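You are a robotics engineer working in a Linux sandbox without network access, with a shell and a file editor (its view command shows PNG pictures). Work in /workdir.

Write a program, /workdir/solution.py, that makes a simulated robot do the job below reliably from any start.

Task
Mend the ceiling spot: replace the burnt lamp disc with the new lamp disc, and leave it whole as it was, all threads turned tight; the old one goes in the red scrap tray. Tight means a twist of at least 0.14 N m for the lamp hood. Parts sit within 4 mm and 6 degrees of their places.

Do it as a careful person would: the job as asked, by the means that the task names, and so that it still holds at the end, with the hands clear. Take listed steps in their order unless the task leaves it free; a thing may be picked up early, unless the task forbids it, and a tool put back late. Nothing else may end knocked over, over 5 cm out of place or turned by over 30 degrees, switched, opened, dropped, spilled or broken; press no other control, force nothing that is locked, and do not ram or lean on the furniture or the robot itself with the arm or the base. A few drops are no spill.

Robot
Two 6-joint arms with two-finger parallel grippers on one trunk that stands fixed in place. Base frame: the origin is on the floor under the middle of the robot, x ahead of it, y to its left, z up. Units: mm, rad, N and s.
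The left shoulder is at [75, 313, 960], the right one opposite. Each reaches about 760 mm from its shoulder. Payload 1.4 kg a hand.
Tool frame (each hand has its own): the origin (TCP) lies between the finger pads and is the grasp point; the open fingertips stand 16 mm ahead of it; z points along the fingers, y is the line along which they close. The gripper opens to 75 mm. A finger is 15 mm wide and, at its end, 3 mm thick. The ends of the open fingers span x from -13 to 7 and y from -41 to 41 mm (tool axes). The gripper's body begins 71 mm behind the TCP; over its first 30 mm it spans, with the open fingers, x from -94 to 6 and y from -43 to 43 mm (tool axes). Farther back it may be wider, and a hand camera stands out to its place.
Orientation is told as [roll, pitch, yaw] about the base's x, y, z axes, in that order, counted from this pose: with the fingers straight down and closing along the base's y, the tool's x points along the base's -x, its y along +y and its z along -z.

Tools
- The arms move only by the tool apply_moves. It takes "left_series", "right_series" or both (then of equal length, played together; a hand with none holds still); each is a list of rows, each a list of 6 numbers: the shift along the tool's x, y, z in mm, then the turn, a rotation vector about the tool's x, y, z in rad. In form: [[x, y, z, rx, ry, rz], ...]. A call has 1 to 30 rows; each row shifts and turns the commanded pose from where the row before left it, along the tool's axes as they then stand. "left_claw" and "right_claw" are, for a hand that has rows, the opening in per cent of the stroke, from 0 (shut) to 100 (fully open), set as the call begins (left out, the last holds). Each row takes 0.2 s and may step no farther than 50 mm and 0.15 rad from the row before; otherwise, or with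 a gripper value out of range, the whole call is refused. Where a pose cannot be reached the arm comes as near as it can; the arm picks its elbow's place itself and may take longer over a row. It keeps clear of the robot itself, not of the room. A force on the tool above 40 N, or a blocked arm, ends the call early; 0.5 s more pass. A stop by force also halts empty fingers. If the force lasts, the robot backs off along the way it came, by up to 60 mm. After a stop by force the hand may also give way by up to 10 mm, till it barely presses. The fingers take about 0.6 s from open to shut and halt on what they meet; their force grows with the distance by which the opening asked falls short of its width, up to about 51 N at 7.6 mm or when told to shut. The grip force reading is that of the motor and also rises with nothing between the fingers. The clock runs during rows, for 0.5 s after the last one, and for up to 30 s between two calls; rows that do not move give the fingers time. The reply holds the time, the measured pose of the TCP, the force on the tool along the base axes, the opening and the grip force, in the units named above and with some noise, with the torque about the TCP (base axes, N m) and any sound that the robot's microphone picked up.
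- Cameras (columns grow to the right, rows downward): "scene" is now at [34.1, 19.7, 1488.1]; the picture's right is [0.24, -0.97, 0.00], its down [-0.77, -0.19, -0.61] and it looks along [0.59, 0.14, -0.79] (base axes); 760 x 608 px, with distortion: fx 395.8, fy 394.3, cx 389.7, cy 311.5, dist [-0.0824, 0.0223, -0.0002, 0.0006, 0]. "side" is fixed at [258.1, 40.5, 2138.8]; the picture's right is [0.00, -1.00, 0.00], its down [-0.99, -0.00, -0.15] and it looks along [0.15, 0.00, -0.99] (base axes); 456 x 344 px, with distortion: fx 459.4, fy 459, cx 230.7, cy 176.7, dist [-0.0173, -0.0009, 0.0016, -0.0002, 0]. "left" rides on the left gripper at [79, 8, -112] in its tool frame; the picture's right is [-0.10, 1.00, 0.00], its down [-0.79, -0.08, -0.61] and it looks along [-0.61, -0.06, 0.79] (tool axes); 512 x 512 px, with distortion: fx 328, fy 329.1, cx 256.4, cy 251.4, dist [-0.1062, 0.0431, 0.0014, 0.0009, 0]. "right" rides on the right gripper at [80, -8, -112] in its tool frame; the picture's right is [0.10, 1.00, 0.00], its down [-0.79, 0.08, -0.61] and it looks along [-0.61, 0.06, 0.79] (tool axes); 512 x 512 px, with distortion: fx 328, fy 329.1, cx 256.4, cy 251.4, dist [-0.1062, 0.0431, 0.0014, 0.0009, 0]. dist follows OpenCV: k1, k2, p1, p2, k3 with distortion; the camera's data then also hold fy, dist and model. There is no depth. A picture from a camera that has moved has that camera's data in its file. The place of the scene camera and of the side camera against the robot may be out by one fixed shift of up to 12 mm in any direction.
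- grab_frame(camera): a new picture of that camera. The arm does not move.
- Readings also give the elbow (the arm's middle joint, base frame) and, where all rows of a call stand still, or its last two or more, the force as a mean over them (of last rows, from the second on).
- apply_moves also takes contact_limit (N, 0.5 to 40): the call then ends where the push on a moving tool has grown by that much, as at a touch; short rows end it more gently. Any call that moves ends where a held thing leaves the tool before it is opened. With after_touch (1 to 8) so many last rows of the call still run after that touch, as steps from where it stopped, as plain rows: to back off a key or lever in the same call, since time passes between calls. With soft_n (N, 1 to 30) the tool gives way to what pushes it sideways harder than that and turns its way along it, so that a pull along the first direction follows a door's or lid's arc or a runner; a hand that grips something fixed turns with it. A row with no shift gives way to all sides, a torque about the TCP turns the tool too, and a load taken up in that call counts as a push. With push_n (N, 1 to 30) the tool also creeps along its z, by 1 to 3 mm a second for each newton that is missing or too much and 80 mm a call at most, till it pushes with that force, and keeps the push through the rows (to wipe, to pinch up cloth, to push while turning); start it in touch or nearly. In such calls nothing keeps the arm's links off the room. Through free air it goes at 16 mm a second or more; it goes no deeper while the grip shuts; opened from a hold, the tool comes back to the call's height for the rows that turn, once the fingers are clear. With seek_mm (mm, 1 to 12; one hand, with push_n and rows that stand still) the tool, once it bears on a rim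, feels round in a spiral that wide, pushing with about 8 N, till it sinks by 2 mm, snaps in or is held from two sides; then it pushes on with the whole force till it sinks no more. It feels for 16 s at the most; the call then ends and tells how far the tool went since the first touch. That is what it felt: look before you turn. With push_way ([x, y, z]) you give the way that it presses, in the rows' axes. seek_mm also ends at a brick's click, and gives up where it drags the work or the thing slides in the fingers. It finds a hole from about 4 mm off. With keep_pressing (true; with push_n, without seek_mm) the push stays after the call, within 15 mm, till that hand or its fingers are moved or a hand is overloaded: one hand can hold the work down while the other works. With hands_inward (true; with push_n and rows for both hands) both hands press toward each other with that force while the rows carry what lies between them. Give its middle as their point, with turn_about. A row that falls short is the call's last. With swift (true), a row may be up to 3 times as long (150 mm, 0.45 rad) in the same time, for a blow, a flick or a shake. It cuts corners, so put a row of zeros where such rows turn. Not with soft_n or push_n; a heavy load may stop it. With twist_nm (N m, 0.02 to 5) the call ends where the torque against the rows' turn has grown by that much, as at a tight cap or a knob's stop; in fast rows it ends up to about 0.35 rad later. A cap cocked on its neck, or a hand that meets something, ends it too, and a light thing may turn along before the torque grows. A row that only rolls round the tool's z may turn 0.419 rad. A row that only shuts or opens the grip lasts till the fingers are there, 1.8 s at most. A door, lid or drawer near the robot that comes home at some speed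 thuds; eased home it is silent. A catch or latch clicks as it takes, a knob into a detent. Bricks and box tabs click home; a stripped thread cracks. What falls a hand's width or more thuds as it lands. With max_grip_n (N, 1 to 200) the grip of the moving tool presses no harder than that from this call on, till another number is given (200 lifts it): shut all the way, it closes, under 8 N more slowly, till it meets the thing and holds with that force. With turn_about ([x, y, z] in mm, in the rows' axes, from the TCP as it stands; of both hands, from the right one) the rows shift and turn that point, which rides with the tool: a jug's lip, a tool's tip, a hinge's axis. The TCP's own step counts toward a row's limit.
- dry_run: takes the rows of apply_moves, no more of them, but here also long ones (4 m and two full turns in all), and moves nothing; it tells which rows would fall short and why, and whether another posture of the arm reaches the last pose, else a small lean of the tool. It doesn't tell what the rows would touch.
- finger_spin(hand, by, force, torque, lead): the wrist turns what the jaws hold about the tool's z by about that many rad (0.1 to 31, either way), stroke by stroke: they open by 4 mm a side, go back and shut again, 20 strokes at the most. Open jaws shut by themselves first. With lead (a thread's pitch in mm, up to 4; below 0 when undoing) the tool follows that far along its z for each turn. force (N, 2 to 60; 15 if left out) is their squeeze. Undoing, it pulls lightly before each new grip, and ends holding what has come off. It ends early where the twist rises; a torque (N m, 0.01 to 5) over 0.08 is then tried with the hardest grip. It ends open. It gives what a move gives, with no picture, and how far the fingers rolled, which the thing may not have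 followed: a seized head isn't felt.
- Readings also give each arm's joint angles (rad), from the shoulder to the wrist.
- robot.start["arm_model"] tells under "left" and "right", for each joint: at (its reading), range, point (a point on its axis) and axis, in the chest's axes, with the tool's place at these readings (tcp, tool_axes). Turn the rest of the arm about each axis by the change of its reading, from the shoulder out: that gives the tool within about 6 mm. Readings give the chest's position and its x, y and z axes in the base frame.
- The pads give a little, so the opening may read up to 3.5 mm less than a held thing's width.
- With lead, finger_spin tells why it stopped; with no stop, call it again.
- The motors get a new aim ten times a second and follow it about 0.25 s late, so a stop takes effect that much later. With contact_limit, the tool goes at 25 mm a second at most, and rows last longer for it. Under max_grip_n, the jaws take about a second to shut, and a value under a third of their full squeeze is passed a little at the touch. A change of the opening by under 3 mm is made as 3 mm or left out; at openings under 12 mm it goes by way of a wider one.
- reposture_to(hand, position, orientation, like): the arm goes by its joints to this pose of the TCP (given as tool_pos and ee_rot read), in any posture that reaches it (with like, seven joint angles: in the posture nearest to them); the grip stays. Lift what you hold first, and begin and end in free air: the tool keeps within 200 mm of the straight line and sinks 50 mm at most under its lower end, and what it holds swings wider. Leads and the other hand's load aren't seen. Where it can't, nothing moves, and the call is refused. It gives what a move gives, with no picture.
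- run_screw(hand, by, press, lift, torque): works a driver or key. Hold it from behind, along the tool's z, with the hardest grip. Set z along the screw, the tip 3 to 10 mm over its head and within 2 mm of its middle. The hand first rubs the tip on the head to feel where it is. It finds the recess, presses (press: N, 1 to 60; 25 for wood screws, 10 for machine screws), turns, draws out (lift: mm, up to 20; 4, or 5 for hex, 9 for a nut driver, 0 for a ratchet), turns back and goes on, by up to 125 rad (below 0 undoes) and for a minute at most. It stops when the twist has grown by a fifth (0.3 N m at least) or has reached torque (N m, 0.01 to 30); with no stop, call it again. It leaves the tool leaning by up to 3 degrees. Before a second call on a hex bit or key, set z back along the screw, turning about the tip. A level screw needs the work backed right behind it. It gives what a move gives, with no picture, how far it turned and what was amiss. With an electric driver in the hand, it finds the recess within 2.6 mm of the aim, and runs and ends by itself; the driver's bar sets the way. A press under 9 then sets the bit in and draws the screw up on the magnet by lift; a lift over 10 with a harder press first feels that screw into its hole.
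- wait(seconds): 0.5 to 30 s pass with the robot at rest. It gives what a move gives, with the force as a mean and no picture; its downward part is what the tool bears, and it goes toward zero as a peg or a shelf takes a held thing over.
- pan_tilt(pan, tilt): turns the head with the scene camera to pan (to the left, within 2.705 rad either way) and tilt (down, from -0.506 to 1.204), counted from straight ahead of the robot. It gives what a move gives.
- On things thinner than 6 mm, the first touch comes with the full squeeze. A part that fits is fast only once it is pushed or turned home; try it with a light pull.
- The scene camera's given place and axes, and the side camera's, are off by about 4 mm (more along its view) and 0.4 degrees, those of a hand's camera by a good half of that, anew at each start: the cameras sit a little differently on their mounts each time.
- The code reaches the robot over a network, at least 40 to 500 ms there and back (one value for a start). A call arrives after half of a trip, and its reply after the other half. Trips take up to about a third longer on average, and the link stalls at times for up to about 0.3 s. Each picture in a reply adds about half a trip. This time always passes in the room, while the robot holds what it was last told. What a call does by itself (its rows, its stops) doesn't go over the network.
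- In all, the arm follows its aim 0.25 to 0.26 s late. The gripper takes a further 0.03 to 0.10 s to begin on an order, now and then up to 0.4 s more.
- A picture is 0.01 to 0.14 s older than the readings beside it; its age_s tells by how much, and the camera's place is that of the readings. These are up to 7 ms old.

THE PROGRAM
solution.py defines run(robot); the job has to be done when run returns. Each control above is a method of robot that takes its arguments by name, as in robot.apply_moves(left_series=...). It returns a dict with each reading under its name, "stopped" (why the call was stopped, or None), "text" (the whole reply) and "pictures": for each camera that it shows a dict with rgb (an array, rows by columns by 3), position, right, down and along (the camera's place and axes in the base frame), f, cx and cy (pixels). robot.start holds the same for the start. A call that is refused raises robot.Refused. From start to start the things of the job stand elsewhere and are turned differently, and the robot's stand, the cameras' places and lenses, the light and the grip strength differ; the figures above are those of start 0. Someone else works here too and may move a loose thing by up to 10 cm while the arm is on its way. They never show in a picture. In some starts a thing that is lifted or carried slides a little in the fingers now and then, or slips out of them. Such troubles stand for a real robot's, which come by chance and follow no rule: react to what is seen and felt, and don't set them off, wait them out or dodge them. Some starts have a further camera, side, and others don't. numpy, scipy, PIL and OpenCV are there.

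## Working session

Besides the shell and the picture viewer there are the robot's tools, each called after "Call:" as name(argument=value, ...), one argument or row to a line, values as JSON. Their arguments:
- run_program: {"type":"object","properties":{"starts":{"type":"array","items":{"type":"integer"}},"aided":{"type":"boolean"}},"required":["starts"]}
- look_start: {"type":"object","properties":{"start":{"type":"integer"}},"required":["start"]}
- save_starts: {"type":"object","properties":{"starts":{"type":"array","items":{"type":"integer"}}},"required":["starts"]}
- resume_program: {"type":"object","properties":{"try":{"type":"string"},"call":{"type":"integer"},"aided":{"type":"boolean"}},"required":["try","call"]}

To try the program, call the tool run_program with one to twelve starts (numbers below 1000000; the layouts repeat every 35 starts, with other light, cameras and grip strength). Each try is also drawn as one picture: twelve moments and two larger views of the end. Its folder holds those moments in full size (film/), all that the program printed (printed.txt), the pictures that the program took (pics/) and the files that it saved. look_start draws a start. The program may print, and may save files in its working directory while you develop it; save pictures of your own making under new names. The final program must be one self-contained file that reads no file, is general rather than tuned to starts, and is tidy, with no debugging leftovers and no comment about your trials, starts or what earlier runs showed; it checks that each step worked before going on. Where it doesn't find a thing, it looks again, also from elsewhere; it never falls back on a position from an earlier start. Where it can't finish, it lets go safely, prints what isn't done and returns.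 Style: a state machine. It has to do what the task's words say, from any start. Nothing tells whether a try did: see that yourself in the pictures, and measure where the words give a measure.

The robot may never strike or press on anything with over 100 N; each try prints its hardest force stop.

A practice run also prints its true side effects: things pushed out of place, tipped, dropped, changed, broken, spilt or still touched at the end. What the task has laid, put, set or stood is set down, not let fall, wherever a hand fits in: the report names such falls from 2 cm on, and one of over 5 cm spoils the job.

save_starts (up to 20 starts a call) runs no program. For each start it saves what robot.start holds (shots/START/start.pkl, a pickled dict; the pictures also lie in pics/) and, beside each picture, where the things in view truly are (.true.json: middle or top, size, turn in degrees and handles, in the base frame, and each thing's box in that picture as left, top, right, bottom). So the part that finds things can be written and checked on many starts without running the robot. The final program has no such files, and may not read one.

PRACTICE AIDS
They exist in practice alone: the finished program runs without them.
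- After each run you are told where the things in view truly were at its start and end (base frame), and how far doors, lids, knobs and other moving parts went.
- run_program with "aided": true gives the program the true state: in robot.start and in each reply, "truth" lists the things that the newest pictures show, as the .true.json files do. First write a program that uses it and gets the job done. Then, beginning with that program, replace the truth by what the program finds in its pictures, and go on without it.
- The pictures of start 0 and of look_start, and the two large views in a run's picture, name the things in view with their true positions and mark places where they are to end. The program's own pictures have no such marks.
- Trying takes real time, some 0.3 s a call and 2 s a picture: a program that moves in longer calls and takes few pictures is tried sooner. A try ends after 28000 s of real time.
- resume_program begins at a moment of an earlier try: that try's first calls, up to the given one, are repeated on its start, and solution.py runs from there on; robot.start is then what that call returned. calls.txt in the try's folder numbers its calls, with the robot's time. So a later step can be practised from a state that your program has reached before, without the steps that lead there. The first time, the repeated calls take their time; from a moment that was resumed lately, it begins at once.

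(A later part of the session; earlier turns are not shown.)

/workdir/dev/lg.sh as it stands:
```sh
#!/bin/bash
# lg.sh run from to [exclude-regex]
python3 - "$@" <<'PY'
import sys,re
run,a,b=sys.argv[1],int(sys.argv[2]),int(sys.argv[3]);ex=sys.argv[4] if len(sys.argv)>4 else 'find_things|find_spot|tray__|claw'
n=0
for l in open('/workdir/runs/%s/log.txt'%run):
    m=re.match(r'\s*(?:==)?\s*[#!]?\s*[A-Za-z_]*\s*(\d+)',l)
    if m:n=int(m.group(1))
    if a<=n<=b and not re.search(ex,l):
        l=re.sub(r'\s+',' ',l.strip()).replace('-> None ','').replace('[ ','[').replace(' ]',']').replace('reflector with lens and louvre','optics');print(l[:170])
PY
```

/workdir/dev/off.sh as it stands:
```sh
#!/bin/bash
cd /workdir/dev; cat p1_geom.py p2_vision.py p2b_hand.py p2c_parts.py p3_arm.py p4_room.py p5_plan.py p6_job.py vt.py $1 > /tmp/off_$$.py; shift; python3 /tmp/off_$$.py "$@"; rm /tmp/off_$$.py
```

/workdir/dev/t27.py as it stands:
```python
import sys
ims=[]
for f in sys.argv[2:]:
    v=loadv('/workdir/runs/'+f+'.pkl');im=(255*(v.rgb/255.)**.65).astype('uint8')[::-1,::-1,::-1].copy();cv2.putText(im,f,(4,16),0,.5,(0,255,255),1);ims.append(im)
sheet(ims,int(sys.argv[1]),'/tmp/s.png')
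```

```bash
cd /workdir/dev; cat p1_geom.py p2_vision.py
```

```text
import itertools
from collections import namedtuple

import cv2
import numpy as np
from scipy.spatial import ConvexHull

# ---------------------------------------------------------------- geometry

EX, EY, UP = np.eye(3)
DOWN = np.diag([-1.0, 1.0, -1.0])


def unit(v):
    return v / np.maximum(np.linalg.norm(v, axis=-1, keepdims=True), 1e-12)


def rot(v):
    return cv2.Rodrigues(np.array(v, float))[0]


def rotvec(R):
    sine = np.array([R[2, 1] - R[1, 2], R[0, 2] - R[2, 0], R[1, 0] - R[0, 1]]) / 2
    return unit(sine) * np.arctan2(np.linalg.norm(sine), (np.trace(R) - 1) / 2)


def turn_onto(a, b):
    """The smallest turn that takes direction a to direction b, as a rotation vector."""
    c = np.cross(a, b)
    return unit(c) * np.arctan2(np.linalg.norm(c), a @ b)


def attitude(yaw, lean):
    """Tool axes for a hand that faces yaw, with its fingers leaning forward by lean."""
    return rot(UP * yaw) @ rot(-EY * lean) @ DOWN


def facing(R):
    return float(np.arctan2(-R[0, 1], R[1, 1]))


def heading(yaw):
    return np.array([np.cos(yaw), np.sin(yaw), 0.0])


def level(v):
    return np.array([v[0], v[1], 0.0])


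def span(a, b):
    return float(np.hypot(a[0] - b[0], a[1] - b[1]))


def at_height(p, z):
    return np.array([p[0], p[1], z], float)


def grid(centre, half_x, half_y, step):
    x, y = np.meshgrid(np.arange(-half_x, half_x + 1, step), np.arange(-half_y, half_y + 1, step), indexing="ij")
    return centre + np.dstack([x, y, 0 * x])


# ---------------------------------------------------------------- kinematics

SHOULDER = {"left": np.array([60.0, 300.0, 960.0]), "right": np.array([60.0, -300.0, 960.0])}
JOINT_AXES = np.array([UP, EY, EY, EY, EX, UP])
LINKS = np.array([[20, 0, 0], [0, 0, 264], [-60, 0, 245], [0, 0, 74], [0, 0, 0], [44, 0, 166.3]])
JOINT_LOW = np.array([-1.9, -1.0, 0.62, -1.45, -1.2, -1.95])
JOINT_HIGH = np.array([1.9, 1.95, 2.9, 1.47, 1.2, 1.95])


def chain(side, q):
    """Points on the six joint axes and the TCP, the axes, and the tool's orientation."""
    points, axes, R = [SHOULDER[side]], [], np.eye(3)
    for angle, axis, link in zip(q, JOINT_AXES, LINKS):
        axes.append(R @ axis)
        R = R @ rot(axis * angle)
        points.append(points[-1] + R @ link)
    return np.array(points), np.array(axes), R


def forward(side, q):
    points, _, R = chain(side, q)
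    return points[-1], R


def jacobian(side, q):
    points, axes, _ = chain(side, q)
    return np.vstack([np.cross(axes, points[-1] - points[:-1]).T, axes.T])


def inverse(side, p, R):
    """Joint angles (elbow up) for a tool pose; out of reach gives a straight elbow."""
    wrist = p - R @ LINKS[5] - SHOULDER[side]
    swing = np.arctan2(wrist[1], wrist[0])
    M = rot(-UP * swing) @ R
    pitch = np.arctan2(M[0, 2], M[2, 2]) % (2 * np.pi)
    out = np.hypot(wrist[0], wrist[1]) - LINKS[0, 0] - LINKS[3, 2] * np.sin(pitch)
    up = wrist[2] - LINKS[3, 2] * np.cos(pitch)
    upper, fore = np.linalg.norm(LINKS[1:3], axis=1)
    bend = np.arccos(np.clip((out**2 + up**2 - upper**2 - fore**2) / (2 * upper * fore), -1, 1))
    lift = np.arctan2(out, up) - np.arctan2(fore * np.sin(bend), upper + fore * np.cos(bend))
    elbow = bend + np.arctan2(-LINKS[2, 0], LINKS[2, 2])
    return np.array([swing, lift, elbow, pitch - lift - elbow,
                     -np.arcsin(np.clip(M[1, 2], -1, 1)), np.arctan2(M[1, 0], M[1, 1])])


# ---------------------------------------------------------------- edge fitting

class Shape:
    """A round body, in mm from its foot.

    rims: (radius, height, contrast, side); contrast 1 is bright inside, -1 dark inside, 0 either.
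    walls: (radius, low, high) cylinders whose silhouette shows.
    solids: (radius, low, high) cylinders that hide what is behind them.
    """

    def __init__(self, rims=(), walls=(), solids=()):
        self.rims, self.walls, self.solids = list(rims), list(walls), list(solids)

    def raised(self, dz):
        return Shape([(r, h + dz, c, s) for r, h, c, s in self.rims],
                     [(r, a + dz, b + dz) for r, a, b in self.walls],
                     [(r, a + dz, b + dz) for r, a, b in self.solids])

    def covered(self):
        """What still shows when another piece sits on top."""
        return Shape([rim for rim in self.rims if rim[3] == "near" and rim[1] < self.top() - 2], (), self.solids)

    def radius(self):
        return max(r for r, _, _ in self.solids)

    def top(self):
        return max(high for _, _, high in self.solids)

    def __add__(self, other):
        return Shape(self.rims + other.rims, self.walls + other.walls, self.solids + other.solids)


class Body:
    """A shape at a place.

    A fit adds its quality (the share of the outline that lies on edges), its evidence (which also
    grows with the outline's length, to compare different shapes) and its covariance.
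    """

    def __init__(self, shape, foot, axis=UP, quality=0.0):
        self.shape, self.foot, self.axis = shape, np.array(foot, float), np.array(axis, float)
        self.quality, self.evidence, self.cov = quality, 0.0, None

    def axes(self):
        across = unit(np.cross(self.axis, EX if abs(self.axis[0]) < 0.9 else EY))
        return np.array([across, np.cross(self.axis, across), self.axis])

    def point(self, height):
        return self.foot + height * self.axis

    def middle(self):
        return self.point(self.shape.top() / 2)

    def stands(self):
        return self.axis[2] > 0.75

    def lowest(self):
        return self.foot[2] - (self.shape.radius() + 1) * np.hypot(*self.axis[:2])

    def highest(self):
        return self.point(self.shape.top())[2] + self.foot[2] - self.lowest()

    def moved(self, shift):
        return Body(self.shape, self.foot + shift, self.axis)

    def at_rest(self, floor):
        """The body as it stands or lies on a floor."""
        axis = UP if self.stands() else unit(level(self.axis))
        body = Body(self.shape, self.middle() - axis * self.shape.top() / 2, axis)
        return body.moved((floor - body.lowest()) * UP)

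    def spread(self, across):
        """How far a fit may take a body at rest from where it is thought to be."""
        return across, 3, 0.008 if self.stands() else 0.12

    def hides(self, points, eye, grow=0.0):
        B = self.axes()
        X = (points - self.foot) @ B.T
        d = (eye - points) @ B.T
        rise = np.where(np.abs(d[:, 2]) < 1e-6, 1e-6, d[:, 2])
        nearest = -(X[:, :2] * d[:, :2]).sum(1) / np.maximum((d[:, :2] ** 2).sum(1), 1e-9)
        hidden = np.zeros(len(X), bool)
        for r, low, high in self.shape.solids:
            a, b = (low - grow - X[:, 2]) / rise, (high + grow - X[:, 2]) / rise
            t0, t1 = np.maximum(np.minimum(a, b), 0), np.minimum(np.maximum(a, b), 1)
            t = np.clip(nearest, t0, t1)[:, None]
            hidden |= (t1 > t0) & (np.linalg.norm(X[:, :2] + t * d[:, :2], axis=1) < r + grow)
        return hidden


class View:
    """One picture with its camera, and the means to find bodies in it by their edges."""

    def __init__(self, picture):
        self.rgb = np.asarray(picture["rgb"])
        self.eye = np.array(picture["position"], float)
        u, _, vt = np.linalg.svd(np.array([picture[k] for k in ("right", "down", "along")], float))
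        self.axes = u @ vt
        self.focal = np.array([picture["f"], picture.get("fy", picture["f"])])
        self.centre = np.array([picture["cx"], picture["cy"]])
        self.dist = np.array(picture.get("dist", np.zeros(5)), float)
        image = self.rgb.astype(np.float32)
        tones = np.dstack([image @ np.float32([0.1, 0.35, 0.55]), 1.5 * (image[..., 0] - image[..., 2])])
        self.light = cv2.GaussianBlur(tones[..., 0], (0, 0), 2.5) + 14
        sharp = cv2.GaussianBlur(tones, (0, 0), 0.8) - 0.8 * cv2.GaussianBlur(tones, (0, 0), 3.0)
        self.slopes = np.dstack([cv2.Sobel(sharp, cv2.CV_32F, 1, 0), cv2.Sobel(sharp, cv2.CV_32F, 0, 1)]) / 8
        self.colour = np.log(cv2.GaussianBlur(image, (0, 0), 1.0) + 8)
        self.free = np.zeros(image.shape[:2], np.uint8)
        self.free[3:-3, 3:-3] = 1
        self.blockers, self.wood, self.deepest_shade = [], None, -0.8

    def pixel(self, points):
        Y = (points - self.eye) @ self.axes.T
        depth = np.maximum(Y[..., 2], 1e-3)
        x, y = np.clip(Y[..., 0] / depth, -9, 9), np.clip(Y[..., 1] / depth, -9, 9)
        r = np.minimum(x * x + y * y, 2.5)
        k1, k2, p1, p2, k3 = self.dist
        gain = 1 + r * (k1 + r * (k2 + r * k3))
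        return np.stack([x * gain + 2 * p1 * x * y + p2 * (r + 2 * x * x),
                         y * gain + p1 * (r + 2 * y * y) + 2 * p2 * x * y], -1) * self.focal + self.centre

    def ray(self, pixel):
        K = np.array([[self.focal[0], 0, self.centre[0]], [0, self.focal[1], self.centre[1]], [0, 0, 1]])
        x, y = cv2.undistortPoints(np.array(pixel, float).reshape(1, 1, 2), K, self.dist).ravel()
        return unit(np.array([x, y, 1.0]) @ self.axes)

    @staticmethod
    def sample(image, pixels, how=cv2.INTER_LINEAR):
        flat = pixels.reshape(-1, 2).astype(np.float32)
        width = min(len(flat), 4096)
        grid = np.vstack([flat, np.zeros((-len(flat) % width, 2), np.float32)]).reshape(-1, width, 2)
        values = cv2.remap(image, grid, None, how).reshape((-1,) + image.shape[2:])
        return values[:len(flat)].reshape(pixels.shape[:-1] + image.shape[2:])

    def sees(self, pixels):
        return self.sample(self.free, pixels, cv2.INTER_NEAREST) > 0

    def shows(self, points):
        """Which points lie in the picture with nothing known in front of them."""
        flat = points.reshape(-1, 3)
        seen = self.sees(self.pixel(flat))
        for blocker in self.blockers:
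            seen &= ~blocker.hides(flat, self.eye, 4.0)
        return seen.reshape(points.shape[:-1])

    def tint(self, points):
        """Brightness, redness and warmth at the points, on a log scale."""
        red, green, blue = np.moveaxis(self.sample(self.colour, self.pixel(points)), -1, 0)
        return np.stack([green, red - green, red - blue], -1)

    def ring(self, body, radius, height):
        """The points that show of a circle round the body's axis."""
        turn = np.linspace(0, 2 * np.pi, 36, endpoint=False)
        points = body.point(height) + radius * np.c_[np.cos(turn), np.sin(turn)] @ body.axes()[:2]
        return points[self.shows(points) & ~body.hides(points, self.eye)]

    def usual_tint(self, points):
        return np.median(self.tint(points), 0) if len(points) > 8 else np.full(3, np.nan)

    def table_tint(self, body):
        """The tint of the table round a body that stands on it."""
        points = np.vstack([self.ring(body, radius, 0) for radius in (60, 75, 90, 105)])
        return self.usual_tint(points[points[:, 0] < body.foot[0] + 40])

    def is_wood(self, points):
        light, red, warm = np.moveaxis(self.tint(points) - self.wood, -1, 0)
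        fade = 0.05 * np.clip(-0.8 - light, 0, None)
        return ((light > self.deepest_shade) & (light < 0.5) & (red > -0.09 - fade) & (red < 0.16)
                & (warm > -0.14 - 2 * fade) & (warm < 0.26))

    def edge(self, pixels, normals, contrast, how=cv2.INTER_LINEAR):
        g = self.sample(self.slopes, pixels, how)
        tone = g[..., 0] * normals[..., 0] + g[..., 2] * normals[..., 1]
        hue = g[..., 1] * normals[..., 0] + g[..., 3] * normals[..., 1]
        fall = np.where(contrast == 0, np.abs(tone), -contrast * tone)
        return np.hypot(np.maximum(fall, 0), hue * (fall > -0.3 * np.abs(hue)))

    def outline(self, body, spacing=3.0):
        """The body's visible edges: points, pixels, outward normals in the picture, contrast, number."""
        B = body.axes()
        eye = B @ (self.eye - body.foot)
        azimuth, off_axis = np.arctan2(eye[1], eye[0]), np.hypot(eye[0], eye[1])
        density = self.focal[0] / np.linalg.norm(eye) / spacing
        rows = []
        for k, (r, h, contrast, side) in enumerate(body.shape.rims):
            turn = np.linspace(0, 2 * np.pi, int(np.clip(2 * np.pi * r * density, 20, 110)), endpoint=False)
            if side != "all":
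                turn = turn[(np.cos(turn) * off_axis > r) == (side == "near")]
            c, s, one = np.cos(turn + azimuth), np.sin(turn + azimuth), np.ones(len(turn))
            rows.append(np.c_[r * c, r * s, h * one, -s, c, 0 * one, contrast * one, k * one])
        for k, (r, low, high) in enumerate(body.shape.walls, len(rows)):
            n = int(np.clip((high - low) * density * off_axis / np.linalg.norm(eye), 2, 40))
            for side in (-1, 1) if off_axis > 1.15 * r else ():
                x, y, _ = r * heading(azimuth + side * np.arccos(r / off_axis))
                rows.append([[x, y, z, 0, 0, side, 0, k] for z in np.linspace(low, high, n)])
        rows = np.vstack(rows)
        points = body.foot + rows[:, :3] @ B
        hidden = body.hides(points, self.eye)
        for blocker in self.blockers:
            hidden |= blocker.hides(points, self.eye, 2.0)
        points, rows = points[~hidden], rows[~hidden]
        pixels = self.pixel(points)
        along = unit(self.pixel(points + 0.1 * rows[:, 3:6] @ B) - pixels)
        return points, pixels, np.c_[-along[:, 1], along[:, 0]], rows[:, 6], rows[:, 7]

    def sweep(self, body, reach):
        """Slides the outline over the picture, up to reach mm; gives the best score and place."""
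        points, pixels, normals, contrast, _ = self.outline(body, 5.0)
        if len(points) < 8:
            return 0.0, body
        middle = points.mean(0)
        distance = np.linalg.norm(middle - self.eye)
        steps = np.ceil(min(reach * self.focal[0] / distance, 75) / 1.5)
        grid = np.arange(-steps, steps + 1) * 1.5
        shifts = np.stack(np.meshgrid(grid, grid), -1).reshape(-1, 1, 2)
        trial = pixels + shifts
        e = self.edge(trial, normals, contrast) / np.maximum(self.sample(self.light, trial), 14)
        score = np.where(self.sees(trial), e / (e + 0.05), 0.2).mean(1)
        best = score.argmax()
        place = self.eye + self.ray(self.pixel(middle) + shifts[best, 0]) * distance
        return float(score[best]), body.moved(place - middle)

    def offsets(self, points, pixels, normals, contrast, width):
        """For each outline point: the way to the picture's edge, its weight, and pixels per mm."""
        t = np.arange(-width - 1, width + 1.01, 0.5)
        line = pixels[:, None] + t[:, None] * normals[:, None]
        along = np.c_[-normals[:, 1], normals[:, 0]][:, None]
        e = sum(self.edge(line + k * along, normals[:, None], contrast[:, None], cv2.INTER_CUBIC)
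                for k in (-1, 0, 1)) / 3 / self.sample(self.light, pixels)[:, None]
        mid = e[:, 1:-1]
        merit = mid / (mid + 0.04) * ((mid >= e[:, :-2]) & (mid > e[:, 2:])) * np.exp(-0.5 * (t[1:-1] / width) ** 2)
        i, k = np.arange(len(e)), merit.argmax(1) + 1
        before, peak, after = e[i, k - 1], e[i, k], e[i, k + 1]
        way = t[k] + 0.25 * np.clip((before - after) / np.minimum(before - 2 * peak + after, -1e-9), -1, 1)
        weight = np.where(merit.max(1) > 0, peak**2 / (peak**2 + 0.025**2), 0)
        gain = np.stack([((self.pixel(points + 0.1 * b) - pixels) * normals).sum(1) * 10 for b in np.eye(3)], 1)
        return way, weight, gain

    def refine(self, start, prior, spread, widths=(5, 3, 2, 1.5, 1.5)):
        """Fits place and tilt to the edges; spread (across, height, tilt) ties it to the prior."""
        body = Body(start.shape, start.foot, start.axis)
        tie = np.diag(np.array(spread, float)[[0, 0, 1, 2, 2, 2]] ** -2)
        for width in widths:
            points, pixels, normals, contrast, _ = self.outline(body)
            seen = self.sees(pixels) if len(points) else np.zeros(0, bool)
            if seen.sum() < 12:
                return Body(start.shape, start.foot, start.axis)
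            way, weight, gain = self.offsets(points[seen], pixels[seen], normals[seen], contrast[seen], width)
            lever = np.cross(points[seen] - body.foot, gain)
            J = np.c_[gain, lever - np.outer(lever @ body.axis, body.axis)]
            pull = tie @ np.r_[prior.foot - body.foot, turn_onto(body.axis, prior.axis)]
            step = np.zeros(6)
            for scale in (width, width / 2, width / 3, max(width / 4, 0.4)):
                w = weight / (1 + ((way - J @ step) / scale) ** 2) ** 2 / 1.5**2
                information = J.T @ (J * w[:, None]) + tie
                step = np.linalg.solve(information, J.T @ (w * way) + pull)
            body = Body(body.shape, body.foot + step[:3], rot(step[3:]) @ body.axis)
        support = float((weight * (np.abs(way - J @ step) < 0.9)).sum())
        body.quality, body.evidence = support / max(seen.sum(), 0.5 * len(seen)), support - 0.4 * seen.sum()
        body.cov = np.linalg.inv(information)
        return body

    def find(self, guess, reach, spread):
        """The best fit of a body within about reach mm of a guess."""
        depth = unit(guess.foot - self.eye)
        nearer = [d for d in (0, -1, 1, -2, 2) if abs(d) * 8 <= reach]
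        starts = sorted((self.sweep(guess.moved(depth * d * 8), reach) for d in nearer), key=lambda s: -s[0])
        return max((self.refine(start, guess, spread) for _, start in starts[:2]), key=lambda b: b.quality)

    def search(self, shape, centre, reach, fits, axes=(UP,)):
        """The best fit of a body at rest on the level of centre and within reach of it, or None."""
        tile = abs(self.eye[2] - centre[2]) / 10 + 12
        tiles = grid(centre, reach // tile * tile, reach // tile * tile, tile).reshape(-1, 3)
        tiles = tiles[self.sees(self.pixel(tiles)) & (np.linalg.norm(tiles - centre, axis=1) < reach + tile / 2)]
        starts = [Body(shape, foot - axis * shape.top() / 2, axis).at_rest(centre[2]) for foot in tiles for axis in axes]
        guesses = []
        for _, body in sorted((self.sweep(start, 0.55 * tile) for start in starts), key=lambda s: -s[0]):
            sight = body.middle() - self.eye
            guess = body.moved(sight * (centre[2] - body.lowest()) / sight[2])
            if len(guesses) < 8 and fits(self, guess):
                guesses.append(guess)
        found = [self.find(guess, 7, guess.spread(8)) for guess in guesses]
        return max((body for body in found if fits(self, body)), key=lambda b: b.quality, default=None)

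    def edginess(self, body):
        """How marked the edges are along a body's outline."""
        _, pixels, normals, contrast, _ = self.outline(body)
        strength = (self.edge(pixels, normals, contrast) / self.sample(self.light, pixels))[self.sees(pixels)]
        return np.median(strength) if len(strength) > 30 else np.nan
```

```bash
cd /workdir/dev; ./lg.sh 032_start30 195 230 'claw|tray|place_part|search '
```

```text
T 196 reflector 398 -89 752 y-69 t0 | frosted lens 398 -89 767 y-69 t0 | louvre 399 -89 777 y-68 t0
find 196 see_part r5 B[400.1 -85.6 743.2] ax[-0.2 0.1] q0.79 e98 d [1.4 -1.2 1.]
T 199 reflector 514 -110 843 y-78 t0 | frosted lens 514 -110 857 y-78 t0 | louvre 514 -110 868 y-78 t0
find 199 see_hold r10 B[516.1 -105. 834.] ax[0.6 -0.2] q0.76 e92 d [-0.4 -0. -0.]
see_hold 199 -> [1.59 -0.17 19.93] [-24.76 -0.21 -96.89] gap 45.8
find 199 see_base r22 B[517.1 -104. 742.1] ax[-0.3 -0.2] q0.81 e125 d [0.4 0.7 -0.1]
T 201 reflector 511 -102 843 y-78 t0 | frosted lens 511 -102 858 y-78 t0 | louvre 512 -102 868 y-78 t0
find 201 see_hold r10 B[513.7 -97.9 834.9] ax[0.9 0.1] q0.81 e104 d [0.2 -0. 0.2]
see_hold 201 -> [1.41 -0.22 19.72] [-24.86 -0.23 -96.86] gap 45.8
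find 201 see_base r8 B[517.4 -104.7 742.3] ax[-0.3 -0.1] q0.80 e124 d [0.3 -0.7 0.1]
glide 202 slip_on z85.3 miss r-0.6 t0.1 z-0.4
T 203 reflector 513 -106 833 y-79 t1 | frosted lens 514 -106 847 y-79 t1 | louvre 514 -106 858 y-78 t1
find 203 see_hold r10 B[515.5 -101.9 824.7] ax[0.9 0.4] q0.77 e94 d [0.3 -0.1 -0.1]
see_hold 203 -> [1.35 -0.32 19.7] [-24.93 -0.31 -96.84] gap 45.8
find 203 see_base r6 B[517. -104.3 742.6] ax[-0.3 -0.1] q0.80 e116 d [-0.4 0.4 0.5]
glide 204 slip_on z78.6 miss r-0.5 t-0.3 z-0.1
T 205 reflector 515 -109 827 y-79 t1 | frosted lens 515 -109 841 y-79 t1 | louvre 515 -109 852 y-79 t1
find 205 see_hold r10 B[516.1 -104.4 818.4] ax[1.3 0.7] q0.80 e101 d [-0.1 0. -0.1]
see_hold 205 -> [1.42 -0.29 19.81] [-24.94 -0.3 -96.84] gap 45.8
find 205 see_base r6 B[516.7 -104.2 742.5] ax[-0.2 -0.1] q0.82 e118 d [-0.3 0.1 0.3]
glide 206 slip_on z65.0 miss r-0.3 t-0.5 z2.9
T 207 new disc 514 -109 801 y-165 t1 | reflector 515 -109 816 y-79 t1 | frosted lens 515 -109 831 y-79 t1 | louvre 515 -108 841 y-80 t1
find 207 see_hold r10 B[517.1 -104.2 807.6] ax[0.6 -0.1] q0.75 e89 d [0.7 0.6 -0.3]
see_hold 207 -> [1.34 -0.24 19.71] [-25.01 -0.28 -96.82] gap 45.8
find 207 see_base r6 B[516.9 -104.4 742.5] ax[-0.1 0.] q0.84 e113 d [0.3 -0.2 0.3]
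slip_on 207 (right (0 0)) -> True foot [-0.49 -0.36 65.85] F[-0.9 0. 3.4]
T 210 new disc 514 -109 801 y-165 t0 | reflector 514 -109 816 y-79 t0 | frosted lens 514 -109 830 y-79 t0 | louvre 515 -109 841 y-80 t0
find 210 see_top r10 B[517. -104.1 807.4] ax[0.5 0.4] q0.79 e95 d [0.1 0.3 0.2]
find 210 measure r6 B[517. -104.1 741.9] ax[0.1 0.1] q0.82 e94 d [0.1 0.3 -0.3]
measure 210 ( (new d) refle+lens+louvr) -> (188.66 1.50 True)
== survey 210 t=404
find 213 find_spot r22 B[517.4 -104.4 742.4] ax[0.3 0.] q0.75 e61 d [0.4 -0.1 0.2]
find 213 find_again r10 B[577.1 -241.7 742.2] ax[-0. 0.] q0.94 e43 d [-0.5 0.2 -0.]
== put_on 213 t=409
carry 213 (hood table[577. -242. 742.] base[517. -104. 787.]) -> (0.08 right 0.40 0.11 0.40 0.40 base[517. -104. 787.])
find 215 see_part r22 B[579.3 -241.5 742.] ax[-0.1 0.1] q0.73 e88 d [2.2 0.2 -0.1]
find 217 see_part r8 B[579.1 -241.1 742.5] ax[-0.1 0.2] q0.78 e127 d [-0.2 0.3 0.3]
glide 218 approach z43.2 miss r0.6 t-0.5 z0.5
find 219 see_part r8 B[578.8 -241.2 742.3] ax[-0. 0.2] q0.79 e134 d [-0.2 -0.1 0.1]
T 221 hood 575 -246 777 y6 t0
find 221 see_part r5 B[579. -241.6 742.] ax[-0.1 0.2] q0.75 e103 d [0.2 -0.4 -0.2]
find 224 see_hold r10 B[512.1 -108.1 857.3] ax[2.1 1.7] q0.41 e3 d [-3.7 -2. -12.9]
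see_hold 224 TROUBLE the hood is not in the fingers as it should be
#224 Trouble in put_on: the hood is not in the fingers as it should be
== recover 224 t=429
== put_aside 225 t=431
T 227 hood 509 -112 883 y14 t0
glide 229 touch_down z30.3 miss r-1.1 t0.1 z-1.0
glide 230 touch_down z21.3 miss r-0.6 t0.1 z3.4
```

```bash
cd /workdir/dev; ./lg.sh 032_start5 60 112 'claw|tray|place_part|search |find '
```

```text
turn_hood 61 -> -0.07 yaw 1.11 by 2.60 press 10 F[-2.4 2.1 9.3] turns 1.41
T 65 base 411 229 769 y-85 t0 | frosted lens 411 229 830 y-85 t0 | louvre 411 229 841 y-84 t0 | hood 411 229 819 y150 t0
turn_hood 67 -> -0.05 yaw 1.11 by 2.60 press 10 F[-2.2 1.5 8.8] turns 1.01
T 71 base 412 229 769 y-84 t0 | frosted lens 412 228 830 y-84 t0 | louvre 412 228 841 y-84 t0 | hood 412 229 820 y-60 t0
turn_hood 73 -> -0.03 yaw 1.11 by 2.60 press 10 F[-2.6 1.7 9.] turns 0.62
T 77 frosted lens 413 228 830 y-84 t0 | louvre 413 228 841 y-84 t0 | hood 412 229 821 y89 t0
turn_hood 79 -> -0.04 yaw 1.11 by 2.61 press 10 F[-1.2 1.5 10.] turns 0.22
T 83 base 413 229 769 y-84 t0 | hood 413 229 821 y-122 t0
turn_hood 85 -> -0.08 yaw 1.10 by 2.61 press 10 F[-1.1 1.4 9.] turns -0.18
== survey 89 t=210
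T 92 frosted lens 414 228 830 y-84 t0 | louvre 414 228 841 y-84 t0 | hood 413 229 821 y27 t0
== take_off 92 t=214
carry 92 (hood base[424. 230. 786.] None) -> (0.33 left 0.26 -0.19 0.26 -0.53 table[328. 144. 741.])
glide 97 approach z86.8 miss r0.4 t0.4 z0.2
T 102 hood 414 229 831 y27 t0
see_hold 102 -> [12.8 0.07 54.51] [-26.81 0.37 -96.34] gap 56.6
! 103 apply_moves ['stopped in row 7 (left hand): the held thing left the tool; the commanded pose is now the measured one']
#103 Trouble in take_off: the left arm was stopped: stopped in row 7 (left hand): the held thing left the tool; the commanded pose is now the measured one
== recover 103 t=232
== put_aside 105 t=235
== survey 105 t=235
T 108 frosted lens 427 223 834 y-85 t14 | louvre 429 222 844 y-85 t14 | hood 422 226 825 y25 t16
== inspect 108 t=239
measure 110 ( () burnt) -> (46.59 -16.22 False)
measure 110 ( (burnt) refle) -> (35.74 17.07 False)
measure 110 ( (burnt) refle+lens) -> (41.03 8.01 False)
measure 110 ( (burnt) refle+lens+louvr) -> (31.67 10.72 False)
measure 110 ( (burnt refle) lens) -> (20.01 17.19 False)
measure 110 ( (burnt refle) lens+louvr) -> (16.81 10.97 False)
measure 110 ( (burnt refle lens) louvr) -> (20.61 15.13 False)
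measure 110 ( (burnt refle lens louvr) hood) -> (77.22 9.76 False)
== survey 110 t=244
```

```bash
cd /workdir/dev; ./lg.sh 032_start5 92 110 'tray|place_part|search '; ./lg.sh 032_start30 222 260 'claw|tray|place_part|search |find '; ./off.sh t27.py 3 032_start5/v100 032_start5/v102 032_start5/v110 032_start30/v221 032_start30/v224; ls ../runs/032_start5/v1[01]* ../runs/032_start30/v22*
```

```text
T 92 frosted lens 414 228 830 y-84 t0 | louvre 414 228 841 y-84 t0 | hood 413 229 821 y27 t0
find 92 find_spot r22 B[424.1 230.6 740.1] ax[0. -0.] q0.86 e67 d [0.2 0.5 -0.4]
find 92 find_again r10 B[214.1 162.5 740.6] ax[0. -0.] q0.50 e6 d [1.1 0.4 0.]
== take_off 92 t=214
carry 92 (hood base[424. 230. 786.] None) -> (0.33 left 0.26 -0.19 0.26 -0.53 table[328. 144. 741.])
find 94 see_base r22 B[423.9 230.3 740.8] ax[-0. 0.1] q0.78 e139 d [-0. 0.2 0.3]
find 96 see_base r8 B[424.4 230.7 741.1] ax[-0.1 -0.2] q0.76 e147 d [0.5 0.4 0.5]
glide 97 approach z86.8 miss r0.4 t0.4 z0.2
find 98 see_base r8 B[424.3 231.2 741.] ax[-0.1 -0.2] q0.78 e159 d [-0.1 0.5 0.5]
claw 99 (0) gap 56.6
find 100 see_base r5 B[424.3 231.3 741.] ax[-0. -0.1] q0.77 e143 d [0. 0.1 0.4]
T 102 hood 414 229 831 y27 t0
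find 102 see_hold r10 B[424.7 231.5 794.7] ax[0.3 -0.2] q0.70 e85 d [0.2 -0.1 -0.1]
see_hold 102 -> [12.8 0.07 54.51] [-26.81 0.37 -96.34] gap 56.6
find 102 pick r8 B[424.1 231.2 740.] ax[-0.3 0.3] q0.80 e78 d [-0.2 -0. -4.5]
! 103 apply_moves ['stopped in row 7 (left hand): the held thing left the tool; the commanded pose is now the measured one']
#103 Trouble in take_off: the left arm was stopped: stopped in row 7 (left hand): the held thing left the tool; the commanded pose is now the measured one
== recover 103 t=232
claw 105 (75.00) gap 75.1
== put_aside 105 t=235
== survey 105 t=235
T 108 frosted lens 427 223 834 y-85 t14 | louvre 429 222 844 y-85 t14 | hood 422 226 825 y25 t16
find 108 find_spot r22 B[428. 233.3 740.5] ax[-0. -0.1] q0.39 e-1 d [3.7 2. -0.1]
find 108 find_spot r22 B[423.9 230.1 740.3] ax[0. 0.] q0.84 e28 d [-0.4 -1.1 -0.2]
find 108 find_again r10 B[215.6 160.8 740.5] ax[0. -0.] q0.52 e7 d [1.4 -1.6 -0.]
== inspect 108 t=239
find 110 see_base r22 B[423.9 231.4 740.8] ax[-0.1 -0.] q0.89 e70 d [-0.4 0.2 0.2]
find 110 see_top r10 B[414.8 229.7 790.] ax[-1.4 2.1] q0.32 e-11 d [-9.1 -1.7 -3.6]
find 110 measure r6 B[423.9 231.4 740.9] ax[-0.1 -0.] q0.72 e58 d [-0. -0. 0.3]
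measure 110 ( () burnt) -> (46.59 -16.22 False)
find 110 see_top r10 B[428.2 223.9 814.4] ax[-0.3 0.8] q0.21 e-32 d [4.3 -7.5 8.9]
find 110 measure r6 B[423.9 231.4 741.1] ax[-0. -0.1] q0.67 e68 d [-0.1 0. 0.5]
measure 110 ( (burnt) refle) -> (35.74 17.07 False)
find 110 see_top r10 B[424.8 224. 808.9] ax[-0.9 -6.1] q0.24 e-29 d [0.9 -7.5 3.3]
find 110 measure r6 B[423.9 231.4 741.1] ax[-0. -0.1] q0.70 e70 d [-0.1 0. 0.5]
measure 110 ( (burnt) refle+lens) -> (41.03 8.01 False)
find 110 see_top r10 B[425.4 225.3 810.5] ax[5.4 -1.9] q0.22 e-39 d [1.4 -6.1 4.9]
find 110 measure r6 B[423.9 231.4 741.1] ax[-0. -0.1] q0.69 e70 d [-0.1 0. 0.5]
measure 110 ( (burnt) refle+lens+louvr) -> (31.67 10.72 False)
find 110 see_top r10 B[427.2 221.8 833.9] ax[-6.4 -2.2] q0.23 e-30 d [3.3 -9.7 10.3]
find 110 measure r6 B[423.9 231.4 741.1] ax[-0. -0.1] q0.56 e50 d [-0.1 0. 0.5]
measure 110 ( (burnt refle) lens) -> (20.01 17.19 False)
find 110 see_top r10 B[426.8 224.9 828.2] ax[3.7 -1.4] q0.21 e-36 d [2.8 -6.6 4.7]
find 110 measure r6 B[423.9 231.4 741.1] ax[-0. -0.1] q0.58 e53 d [-0.1 0. 0.5]
measure 110 ( (burnt refle) lens+louvr) -> (16.81 10.97 False)
find 110 see_top r10 B[429.8 229.2 842.5] ax[0.9 1.9] q0.25 e-24 d [5.9 -2.2 7.9]
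find 110 measure r6 B[423.9 231.4 741.1] ax[-0. -0.1] q0.54 e45 d [-0.1 0. 0.5]
measure 110 ( (burnt refle lens) louvr) -> (20.61 15.13 False)
find 110 see_top r10 B[428.6 229.2 788.5] ax[1.9 -1.1] q0.39 e-1 d [4.6 -2.2 2.]
find 110 measure r6 B[423.9 231.4 741.] ax[-0. -0.] q0.84 e78 d [-0. 0. 0.5]
measure 110 ( (burnt refle lens louvr) hood) -> (77.22 9.76 False)
== survey 110 t=244
see_hold 224 TROUBLE the hood is not in the fingers as it should be
#224 Trouble in put_on: the hood is not in the fingers as it should be
== recover 224 t=429
== put_aside 225 t=431
T 227 hood 509 -112 883 y14 t0
glide 229 touch_down z30.3 miss r-1.1 t0.1 z-1.0
glide 230 touch_down z21.3 miss r-0.6 t0.1 z3.4
glide 231 touch_down z12.3 miss r-0.3 t0.1 z11.9
== survey 233 t=446
T 236 hood 391 -77 776 y25 t0
== inspect 236 t=451
measure 238 ( () new d) -> (112.76 -12.54 False)
measure 238 ( (new d) refle) -> (45.46 -11.04 False)
measure 238 ( (new d) refle+lens) -> (40.39 -21.03 False)
measure 238 ( (new d) refle+lens+louvr) -> (27.45 -10.11 False)
measure 238 ( (new d refle) lens) -> (-6.79 -17.13 False)
measure 238 ( (new d refle) lens+louvr) -> (-12.74 -9.88 False)
measure 238 ( (new d refle lens) louvr) -> (-7.31 -9.17 False)
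measure 238 ( (new d refle lens louvr) hood) -> (-0.72 -7.28 False)
== survey 238 t=456
small_things 241 () -> ([104. -512. 742.2] [144. 524. 742.2] [108. 648. 742.2] [520. 84. 742.2] [896. 36. 742.2])
../runs/032_start30/v221.pkl
../runs/032_start30/v224.pkl
../runs/032_start5/v100.pkl
../runs/032_start5/v102.pkl
../runs/032_start5/v110.pkl
../runs/032_start5/v115.pkl
```

View /tmp/s.png

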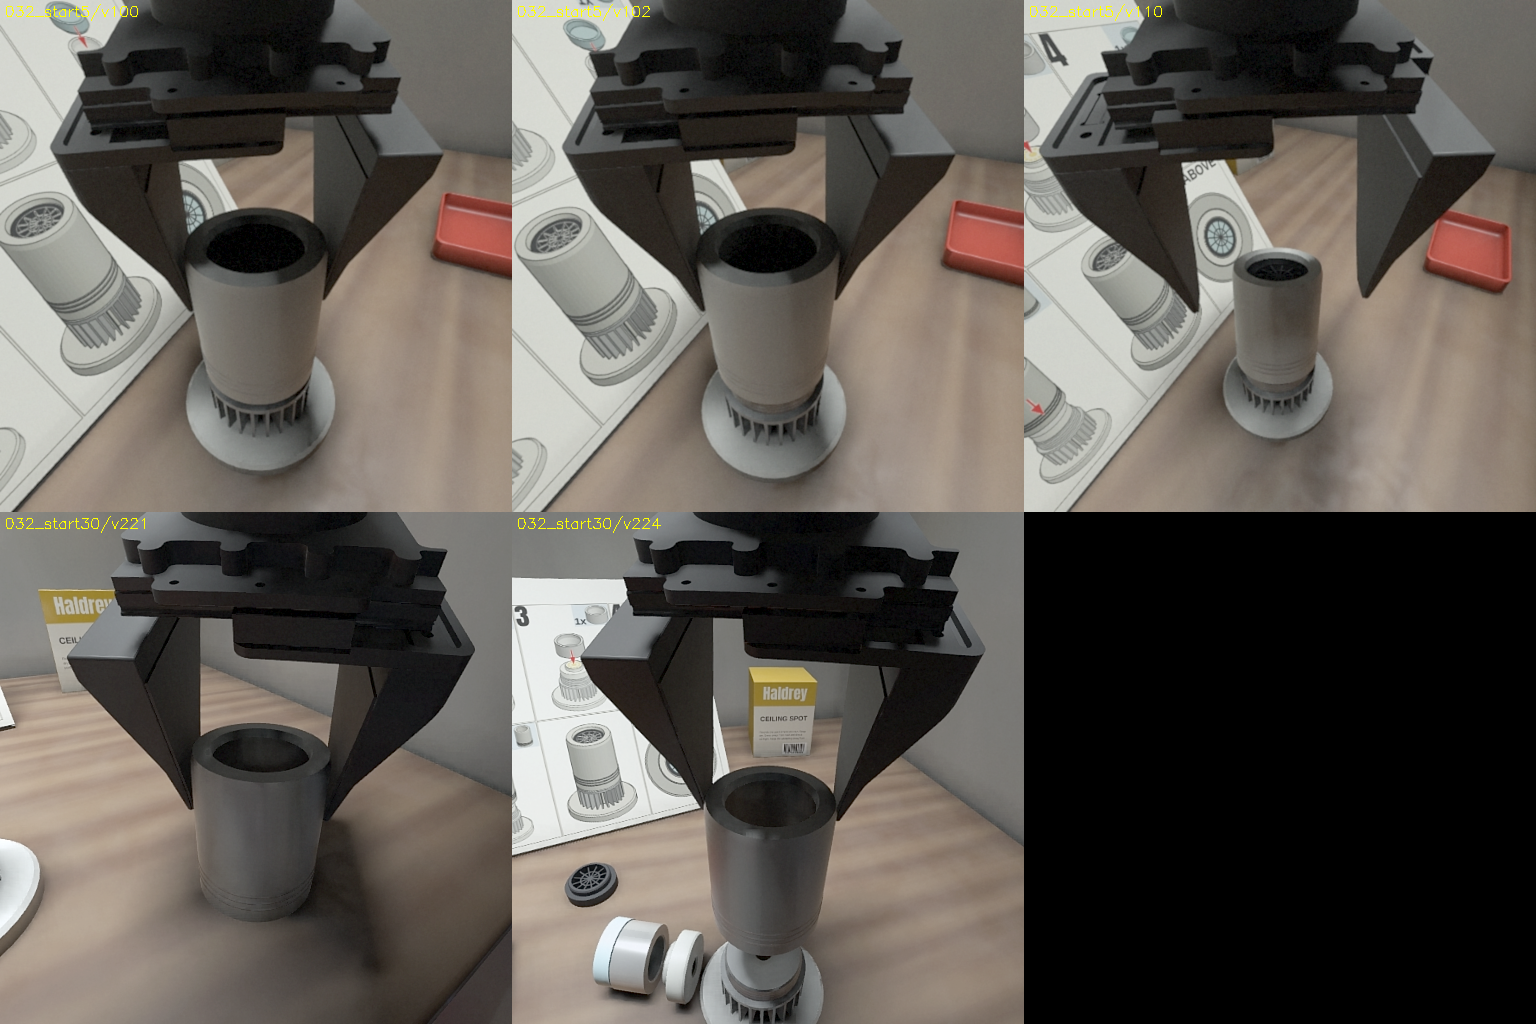

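```bash
cd /workdir/dev; ./lg.sh 032_start10 140 172 'claw|tray|place_part|search |find '; echo; ./lg.sh 032_start11 130 180 'claw|tray|place_part|search '; ls ../runs/032_start11 | head -30
```

```text
glide 142 approach z57.1 miss r-2.4 t1.7 z-2.4
glide 145 approach z57.1 miss r-3.3 t2.4 z-4.6
glide 148 approach z57.2 miss r-3.9 t0.7 z-3.1
glide 151 approach z57.0 miss r-2.8 t-1.5 z-3.2
glide 154 approach z56.5 miss r-2.0 t-1.2 z-1.9
glide 157 approach z56.7 miss r-2.2 t1.8 z-1.8
glide 160 approach z57.3 miss r-3.2 t1.4 z-2.3
glide 163 approach z57.2 miss r-1.4 t0.6 z-2.4
#163 Trouble in take_off: the fingers do not settle round the burnt disc
== recover 163 t=289
== put_aside 166 t=294
== survey 166 t=294
== inspect 169 t=299
measure 171 ( () burnt) -> (165.54 0.61 True)
measure 171 ( (burnt) refle) -> (96.06 -17.67 False)
measure 171 ( (burnt) refle+lens) -> (84.36 -10.46 False)
measure 171 ( (burnt) refle+lens+louvr) -> (79.14 -9.85 False)
measure 171 ( (burnt refle) lens) -> (84.84 -14.13 False)
measure 171 ( (burnt refle) lens+louvr) -> (87.41 -15.05 False)
measure 171 ( (burnt refle lens) louvr) -> (78.01 -14.63 False)
measure 171 ( (burnt refle lens louvr) hood) -> (32.36 -6.29 False)
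== survey 171 t=305

find 130 calibrate r45 B[316.9 63.4 742.8] ax[-0.6 -2.1] q0.52 e40 d [-13. -36.1 1.8]
find 132 calibrate r20 B[317.6 65.3 725.6] ax[0.6 0.3] q0.48 e26 d [2.8 1.3 -14.2]
find 134 calibrate r20 B[323.1 61.5 727.5] ax[-2.2 5.1] q0.49 e33 d [8.3 -2.5 -12.3]
find 136 calibrate r20 B[320.4 60.1 715.8] ax[2.8 5.4] q0.48 e28 d [5.5 -3.9 -24.1]
find 138 calibrate r20 B[316.4 65.5 722.2] ax[5.5 4.1] q0.53 e43 d [1.6 1.4 -17.6]
find 140 calibrate r20 B[314.4 72.3 719.] ax[4.3 -0.3] q0.47 e22 d [-0.4 8.3 -20.9]
find 142 calibrate r20 B[311.8 73.4 730.6] ax[3.6 -1.6] q0.41 e3 d [-3.1 9.4 -9.2]
find 144 calibrate r20 B[315.8 67.8 729.1] ax[-2.7 0.1] q0.43 e12 d [1. 3.7 -10.7]
calibrate 144 TROUBLE the right hand's camera has lost sight of its target
#144 Trouble in take_off: the right hand's camera has lost sight of its target
== recover 144 t=321
== put_aside 147 t=327
== survey 147 t=327
find 150 find_spot r22 B[330.1 99.5 740.5] ax[-0. -0.1] q0.67 e39 d [0.2 0.1 -0.4]
find 150 find_again r10 B[218.8 197.9 741.1] ax[-0. -0.] q0.57 e10 d [-0. -0. 0.1]
find 150 find_again r10 B[378.1 -23.8 740.8] ax[-0. -0.] q0.95 e44 d [-0. 0. -0.2]
find 150 find_again r10 B[329.4 225.8 741.1] ax[0. 0.] q0.91 e40 d [-0. -0. 0.1]
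== inspect 150 t=334
find 152 see_base r22 B[330.2 100.5 741.3] ax[-0.1 0.1] q0.82 e64 d [0.1 0.9 0.3]
find 152 see_top r10 B[329.9 101.8 794.6] ax[-0.1 -0.3] q0.81 e67 d [-0.3 1.3 0.6]
find 152 measure r6 B[330.3 100.5 741.1] ax[-0. 0.1] q0.81 e88 d [0.1 0. 0.1]
measure 152 ( () burnt) -> (155.55 -0.18 True)
find 152 see_top r10 B[323.8 104.5 797.4] ax[-0.4 0.2] q0.41 e2 d [-6.3 4. -8.5]
find 152 measure r6 B[330.2 100.5 741.2] ax[-0. 0.1] q0.81 e81 d [0.1 0. 0.3]
measure 152 ( (burnt) refle) -> (83.02 -19.25 False)
find 152 see_top r10 B[326.1 103.9 803.3] ax[-5.7 2.2] q0.31 e-21 d [-4.1 3.4 -2.6]
find 152 measure r6 B[330.3 100.5 741.2] ax[-0. 0.1] q0.81 e81 d [0.1 0. 0.2]
measure 152 ( (burnt) refle+lens) -> (60.37 -10.89 False)
find 152 see_top r10 B[327.1 104.6 804.3] ax[-0.7 0.1] q0.29 e-28 d [-3.1 4.2 -1.6]
find 152 measure r6 B[330.3 100.5 741.1] ax[0. 0.1] q0.80 e80 d [0.1 0. 0.2]
measure 152 ( (burnt) refle+lens+louvr) -> (51.86 -7.71 False)
find 152 see_top r10 B[319.7 96.7 817.1] ax[-3.5 1.1] q0.27 e-26 d [-10.5 -3.7 -6.8]
find 152 measure r6 B[330.3 100.5 741.1] ax[0. 0.2] q0.62 e63 d [0.1 0. 0.2]
measure 152 ( (burnt refle) lens) -> (37.44 -12.90 False)
find 152 see_top r10 B[322.6 104.2 820.8] ax[-1.8 -1.2] q0.23 e-39 d [-7.6 3.7 -3.1]
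find 152 measure r6 B[330.3 100.5 741.2] ax[0. 0.1] q0.73 e80 d [0.1 -0. 0.2]
measure 152 ( (burnt refle) lens+louvr) -> (40.70 -13.11 False)
find 152 see_top r10 B[323.2 103.2 830.7] ax[-1.3 0.6] q0.24 e-32 d [-7. 2.8 -4.3]
find 152 measure r6 B[330.3 100.5 741.1] ax[0.1 0.2] q0.74 e89 d [0.1 0. 0.1]
measure 152 ( (burnt refle lens) louvr) -> (56.86 -12.47 False)
find 152 see_top r10 B[330.2 100.7 781.1] ax[0.3 1.2] q0.25 e-42 d [0. 0.3 -5.9]
find 152 measure r6 B[330.2 100.5 741.3] ax[-0.1 0.1] q0.84 e57 d [0. -0. 0.3]
measure 152 ( (burnt refle lens louvr) hood) -> (15.18 -5.56 False)
== survey 152 t=340
find 155 find_spot r22 B[330.1 99.6 740.5] ax[-0.1 -0.] q0.66 e37 d [-0.1 -0.9 -0.4]
find 155 find_again r10 B[219. 198.8 741.1] ax[-0. -0.] q0.57 e10 d [0.2 1. 0.1]
find 155 find_again r10 B[378.4 -22.9 740.8] ax[0. -0.] q0.95 e44 d [0.2 0.9 -0.1]
find 155 find_again r10 B[329.6 226.8 741.1] ax[0. 0.] q0.92 e40 d [0.3 1. 0.1]
== take_off 155 t=346
find 157 calibrate r45 B[319.9 62.9 739.4] ax[0.9 -2.9] q0.53 e42 d [-10.3 -37.5 -1.6]
find 159 calibrate r20 B[316. 62.7 743.2] ax[-0.2 -1.3] q0.56 e52 d [-3.7 -0.8 3.3]
find 161 calibrate r20 B[319.3 63.6 729.8] ax[0.2 0.9] q0.40 e1 d [1.1 0.6 -8.4]
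find 163 calibrate r20 B[322.9 59.5 729.5] ax[3.3 7.2] q0.52 e42 d [4.7 -3.4 -8.7]
find 165 calibrate r20 B[322.4 57.6 715.7] ax[5.1 6.9] q0.55 e47 d [4.1 -5.4 -22.5]
find 167 calibrate r20 B[318.4 65.6 722.] ax[6.4 7.4] q0.59 e59 d [0.2 2.6 -16.2]
find 169 calibrate r20 B[315.2 71.6 718.3] ax[5.9 2.1] q0.44 e13 d [-3. 8.6 -19.9]
find 171 calibrate r20 B[311.5 72.4 725.5] ax[2. -0.6] q0.41 e5 d [-6.7 9.4 -12.7]
find 173 calibrate r20 B[316.4 67.9 726.1] ax[1.8 -1.1] q0.40 e1 d [-1.9 4.9 -12.2]
calibrate 173 TROUBLE the right hand's camera has lost sight of its target
#173 Trouble in take_off: the right hand's camera has lost sight of its target
== recover 173 t=382
== put_aside 176 t=388
== survey 176 t=388
find 179 find_spot r22 B[330.3 100.5 740.5] ax[-0.1 -0.] q0.65 e37 d [0.1 0. -0.4]
find 179 find_again r10 B[219. 198.9 741.1] ax[-0. -0.] q0.58 e10 d [0. 0. 0.1]
find 179 find_again r10 B[378.4 -22.9 740.8] ax[0. -0.] q0.95 e44 d [0. 0. -0.1]
find 179 find_again r10 B[329.7 226.8 741.1] ax[0. 0.] q0.91 e40 d [0. 0. 0.1]
== inspect 179 t=394
calls.txt
film
film.png
job106.pkl
job126.pkl
job144.pkl
job147.pkl
job150.pkl
job155.pkl
job173.pkl
job176.pkl
job179.pkl
job184.pkl
job223.pkl
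job227.pkl
job230.pkl
job233.pkl
job238.pkl
job240.pkl
job243.pkl
job25.pkl
job250.pkl
job259.pkl
job262.pkl
job265.pkl
job272.pkl
job281.pkl
job313.pkl
job316.pkl
job323.pkl
```

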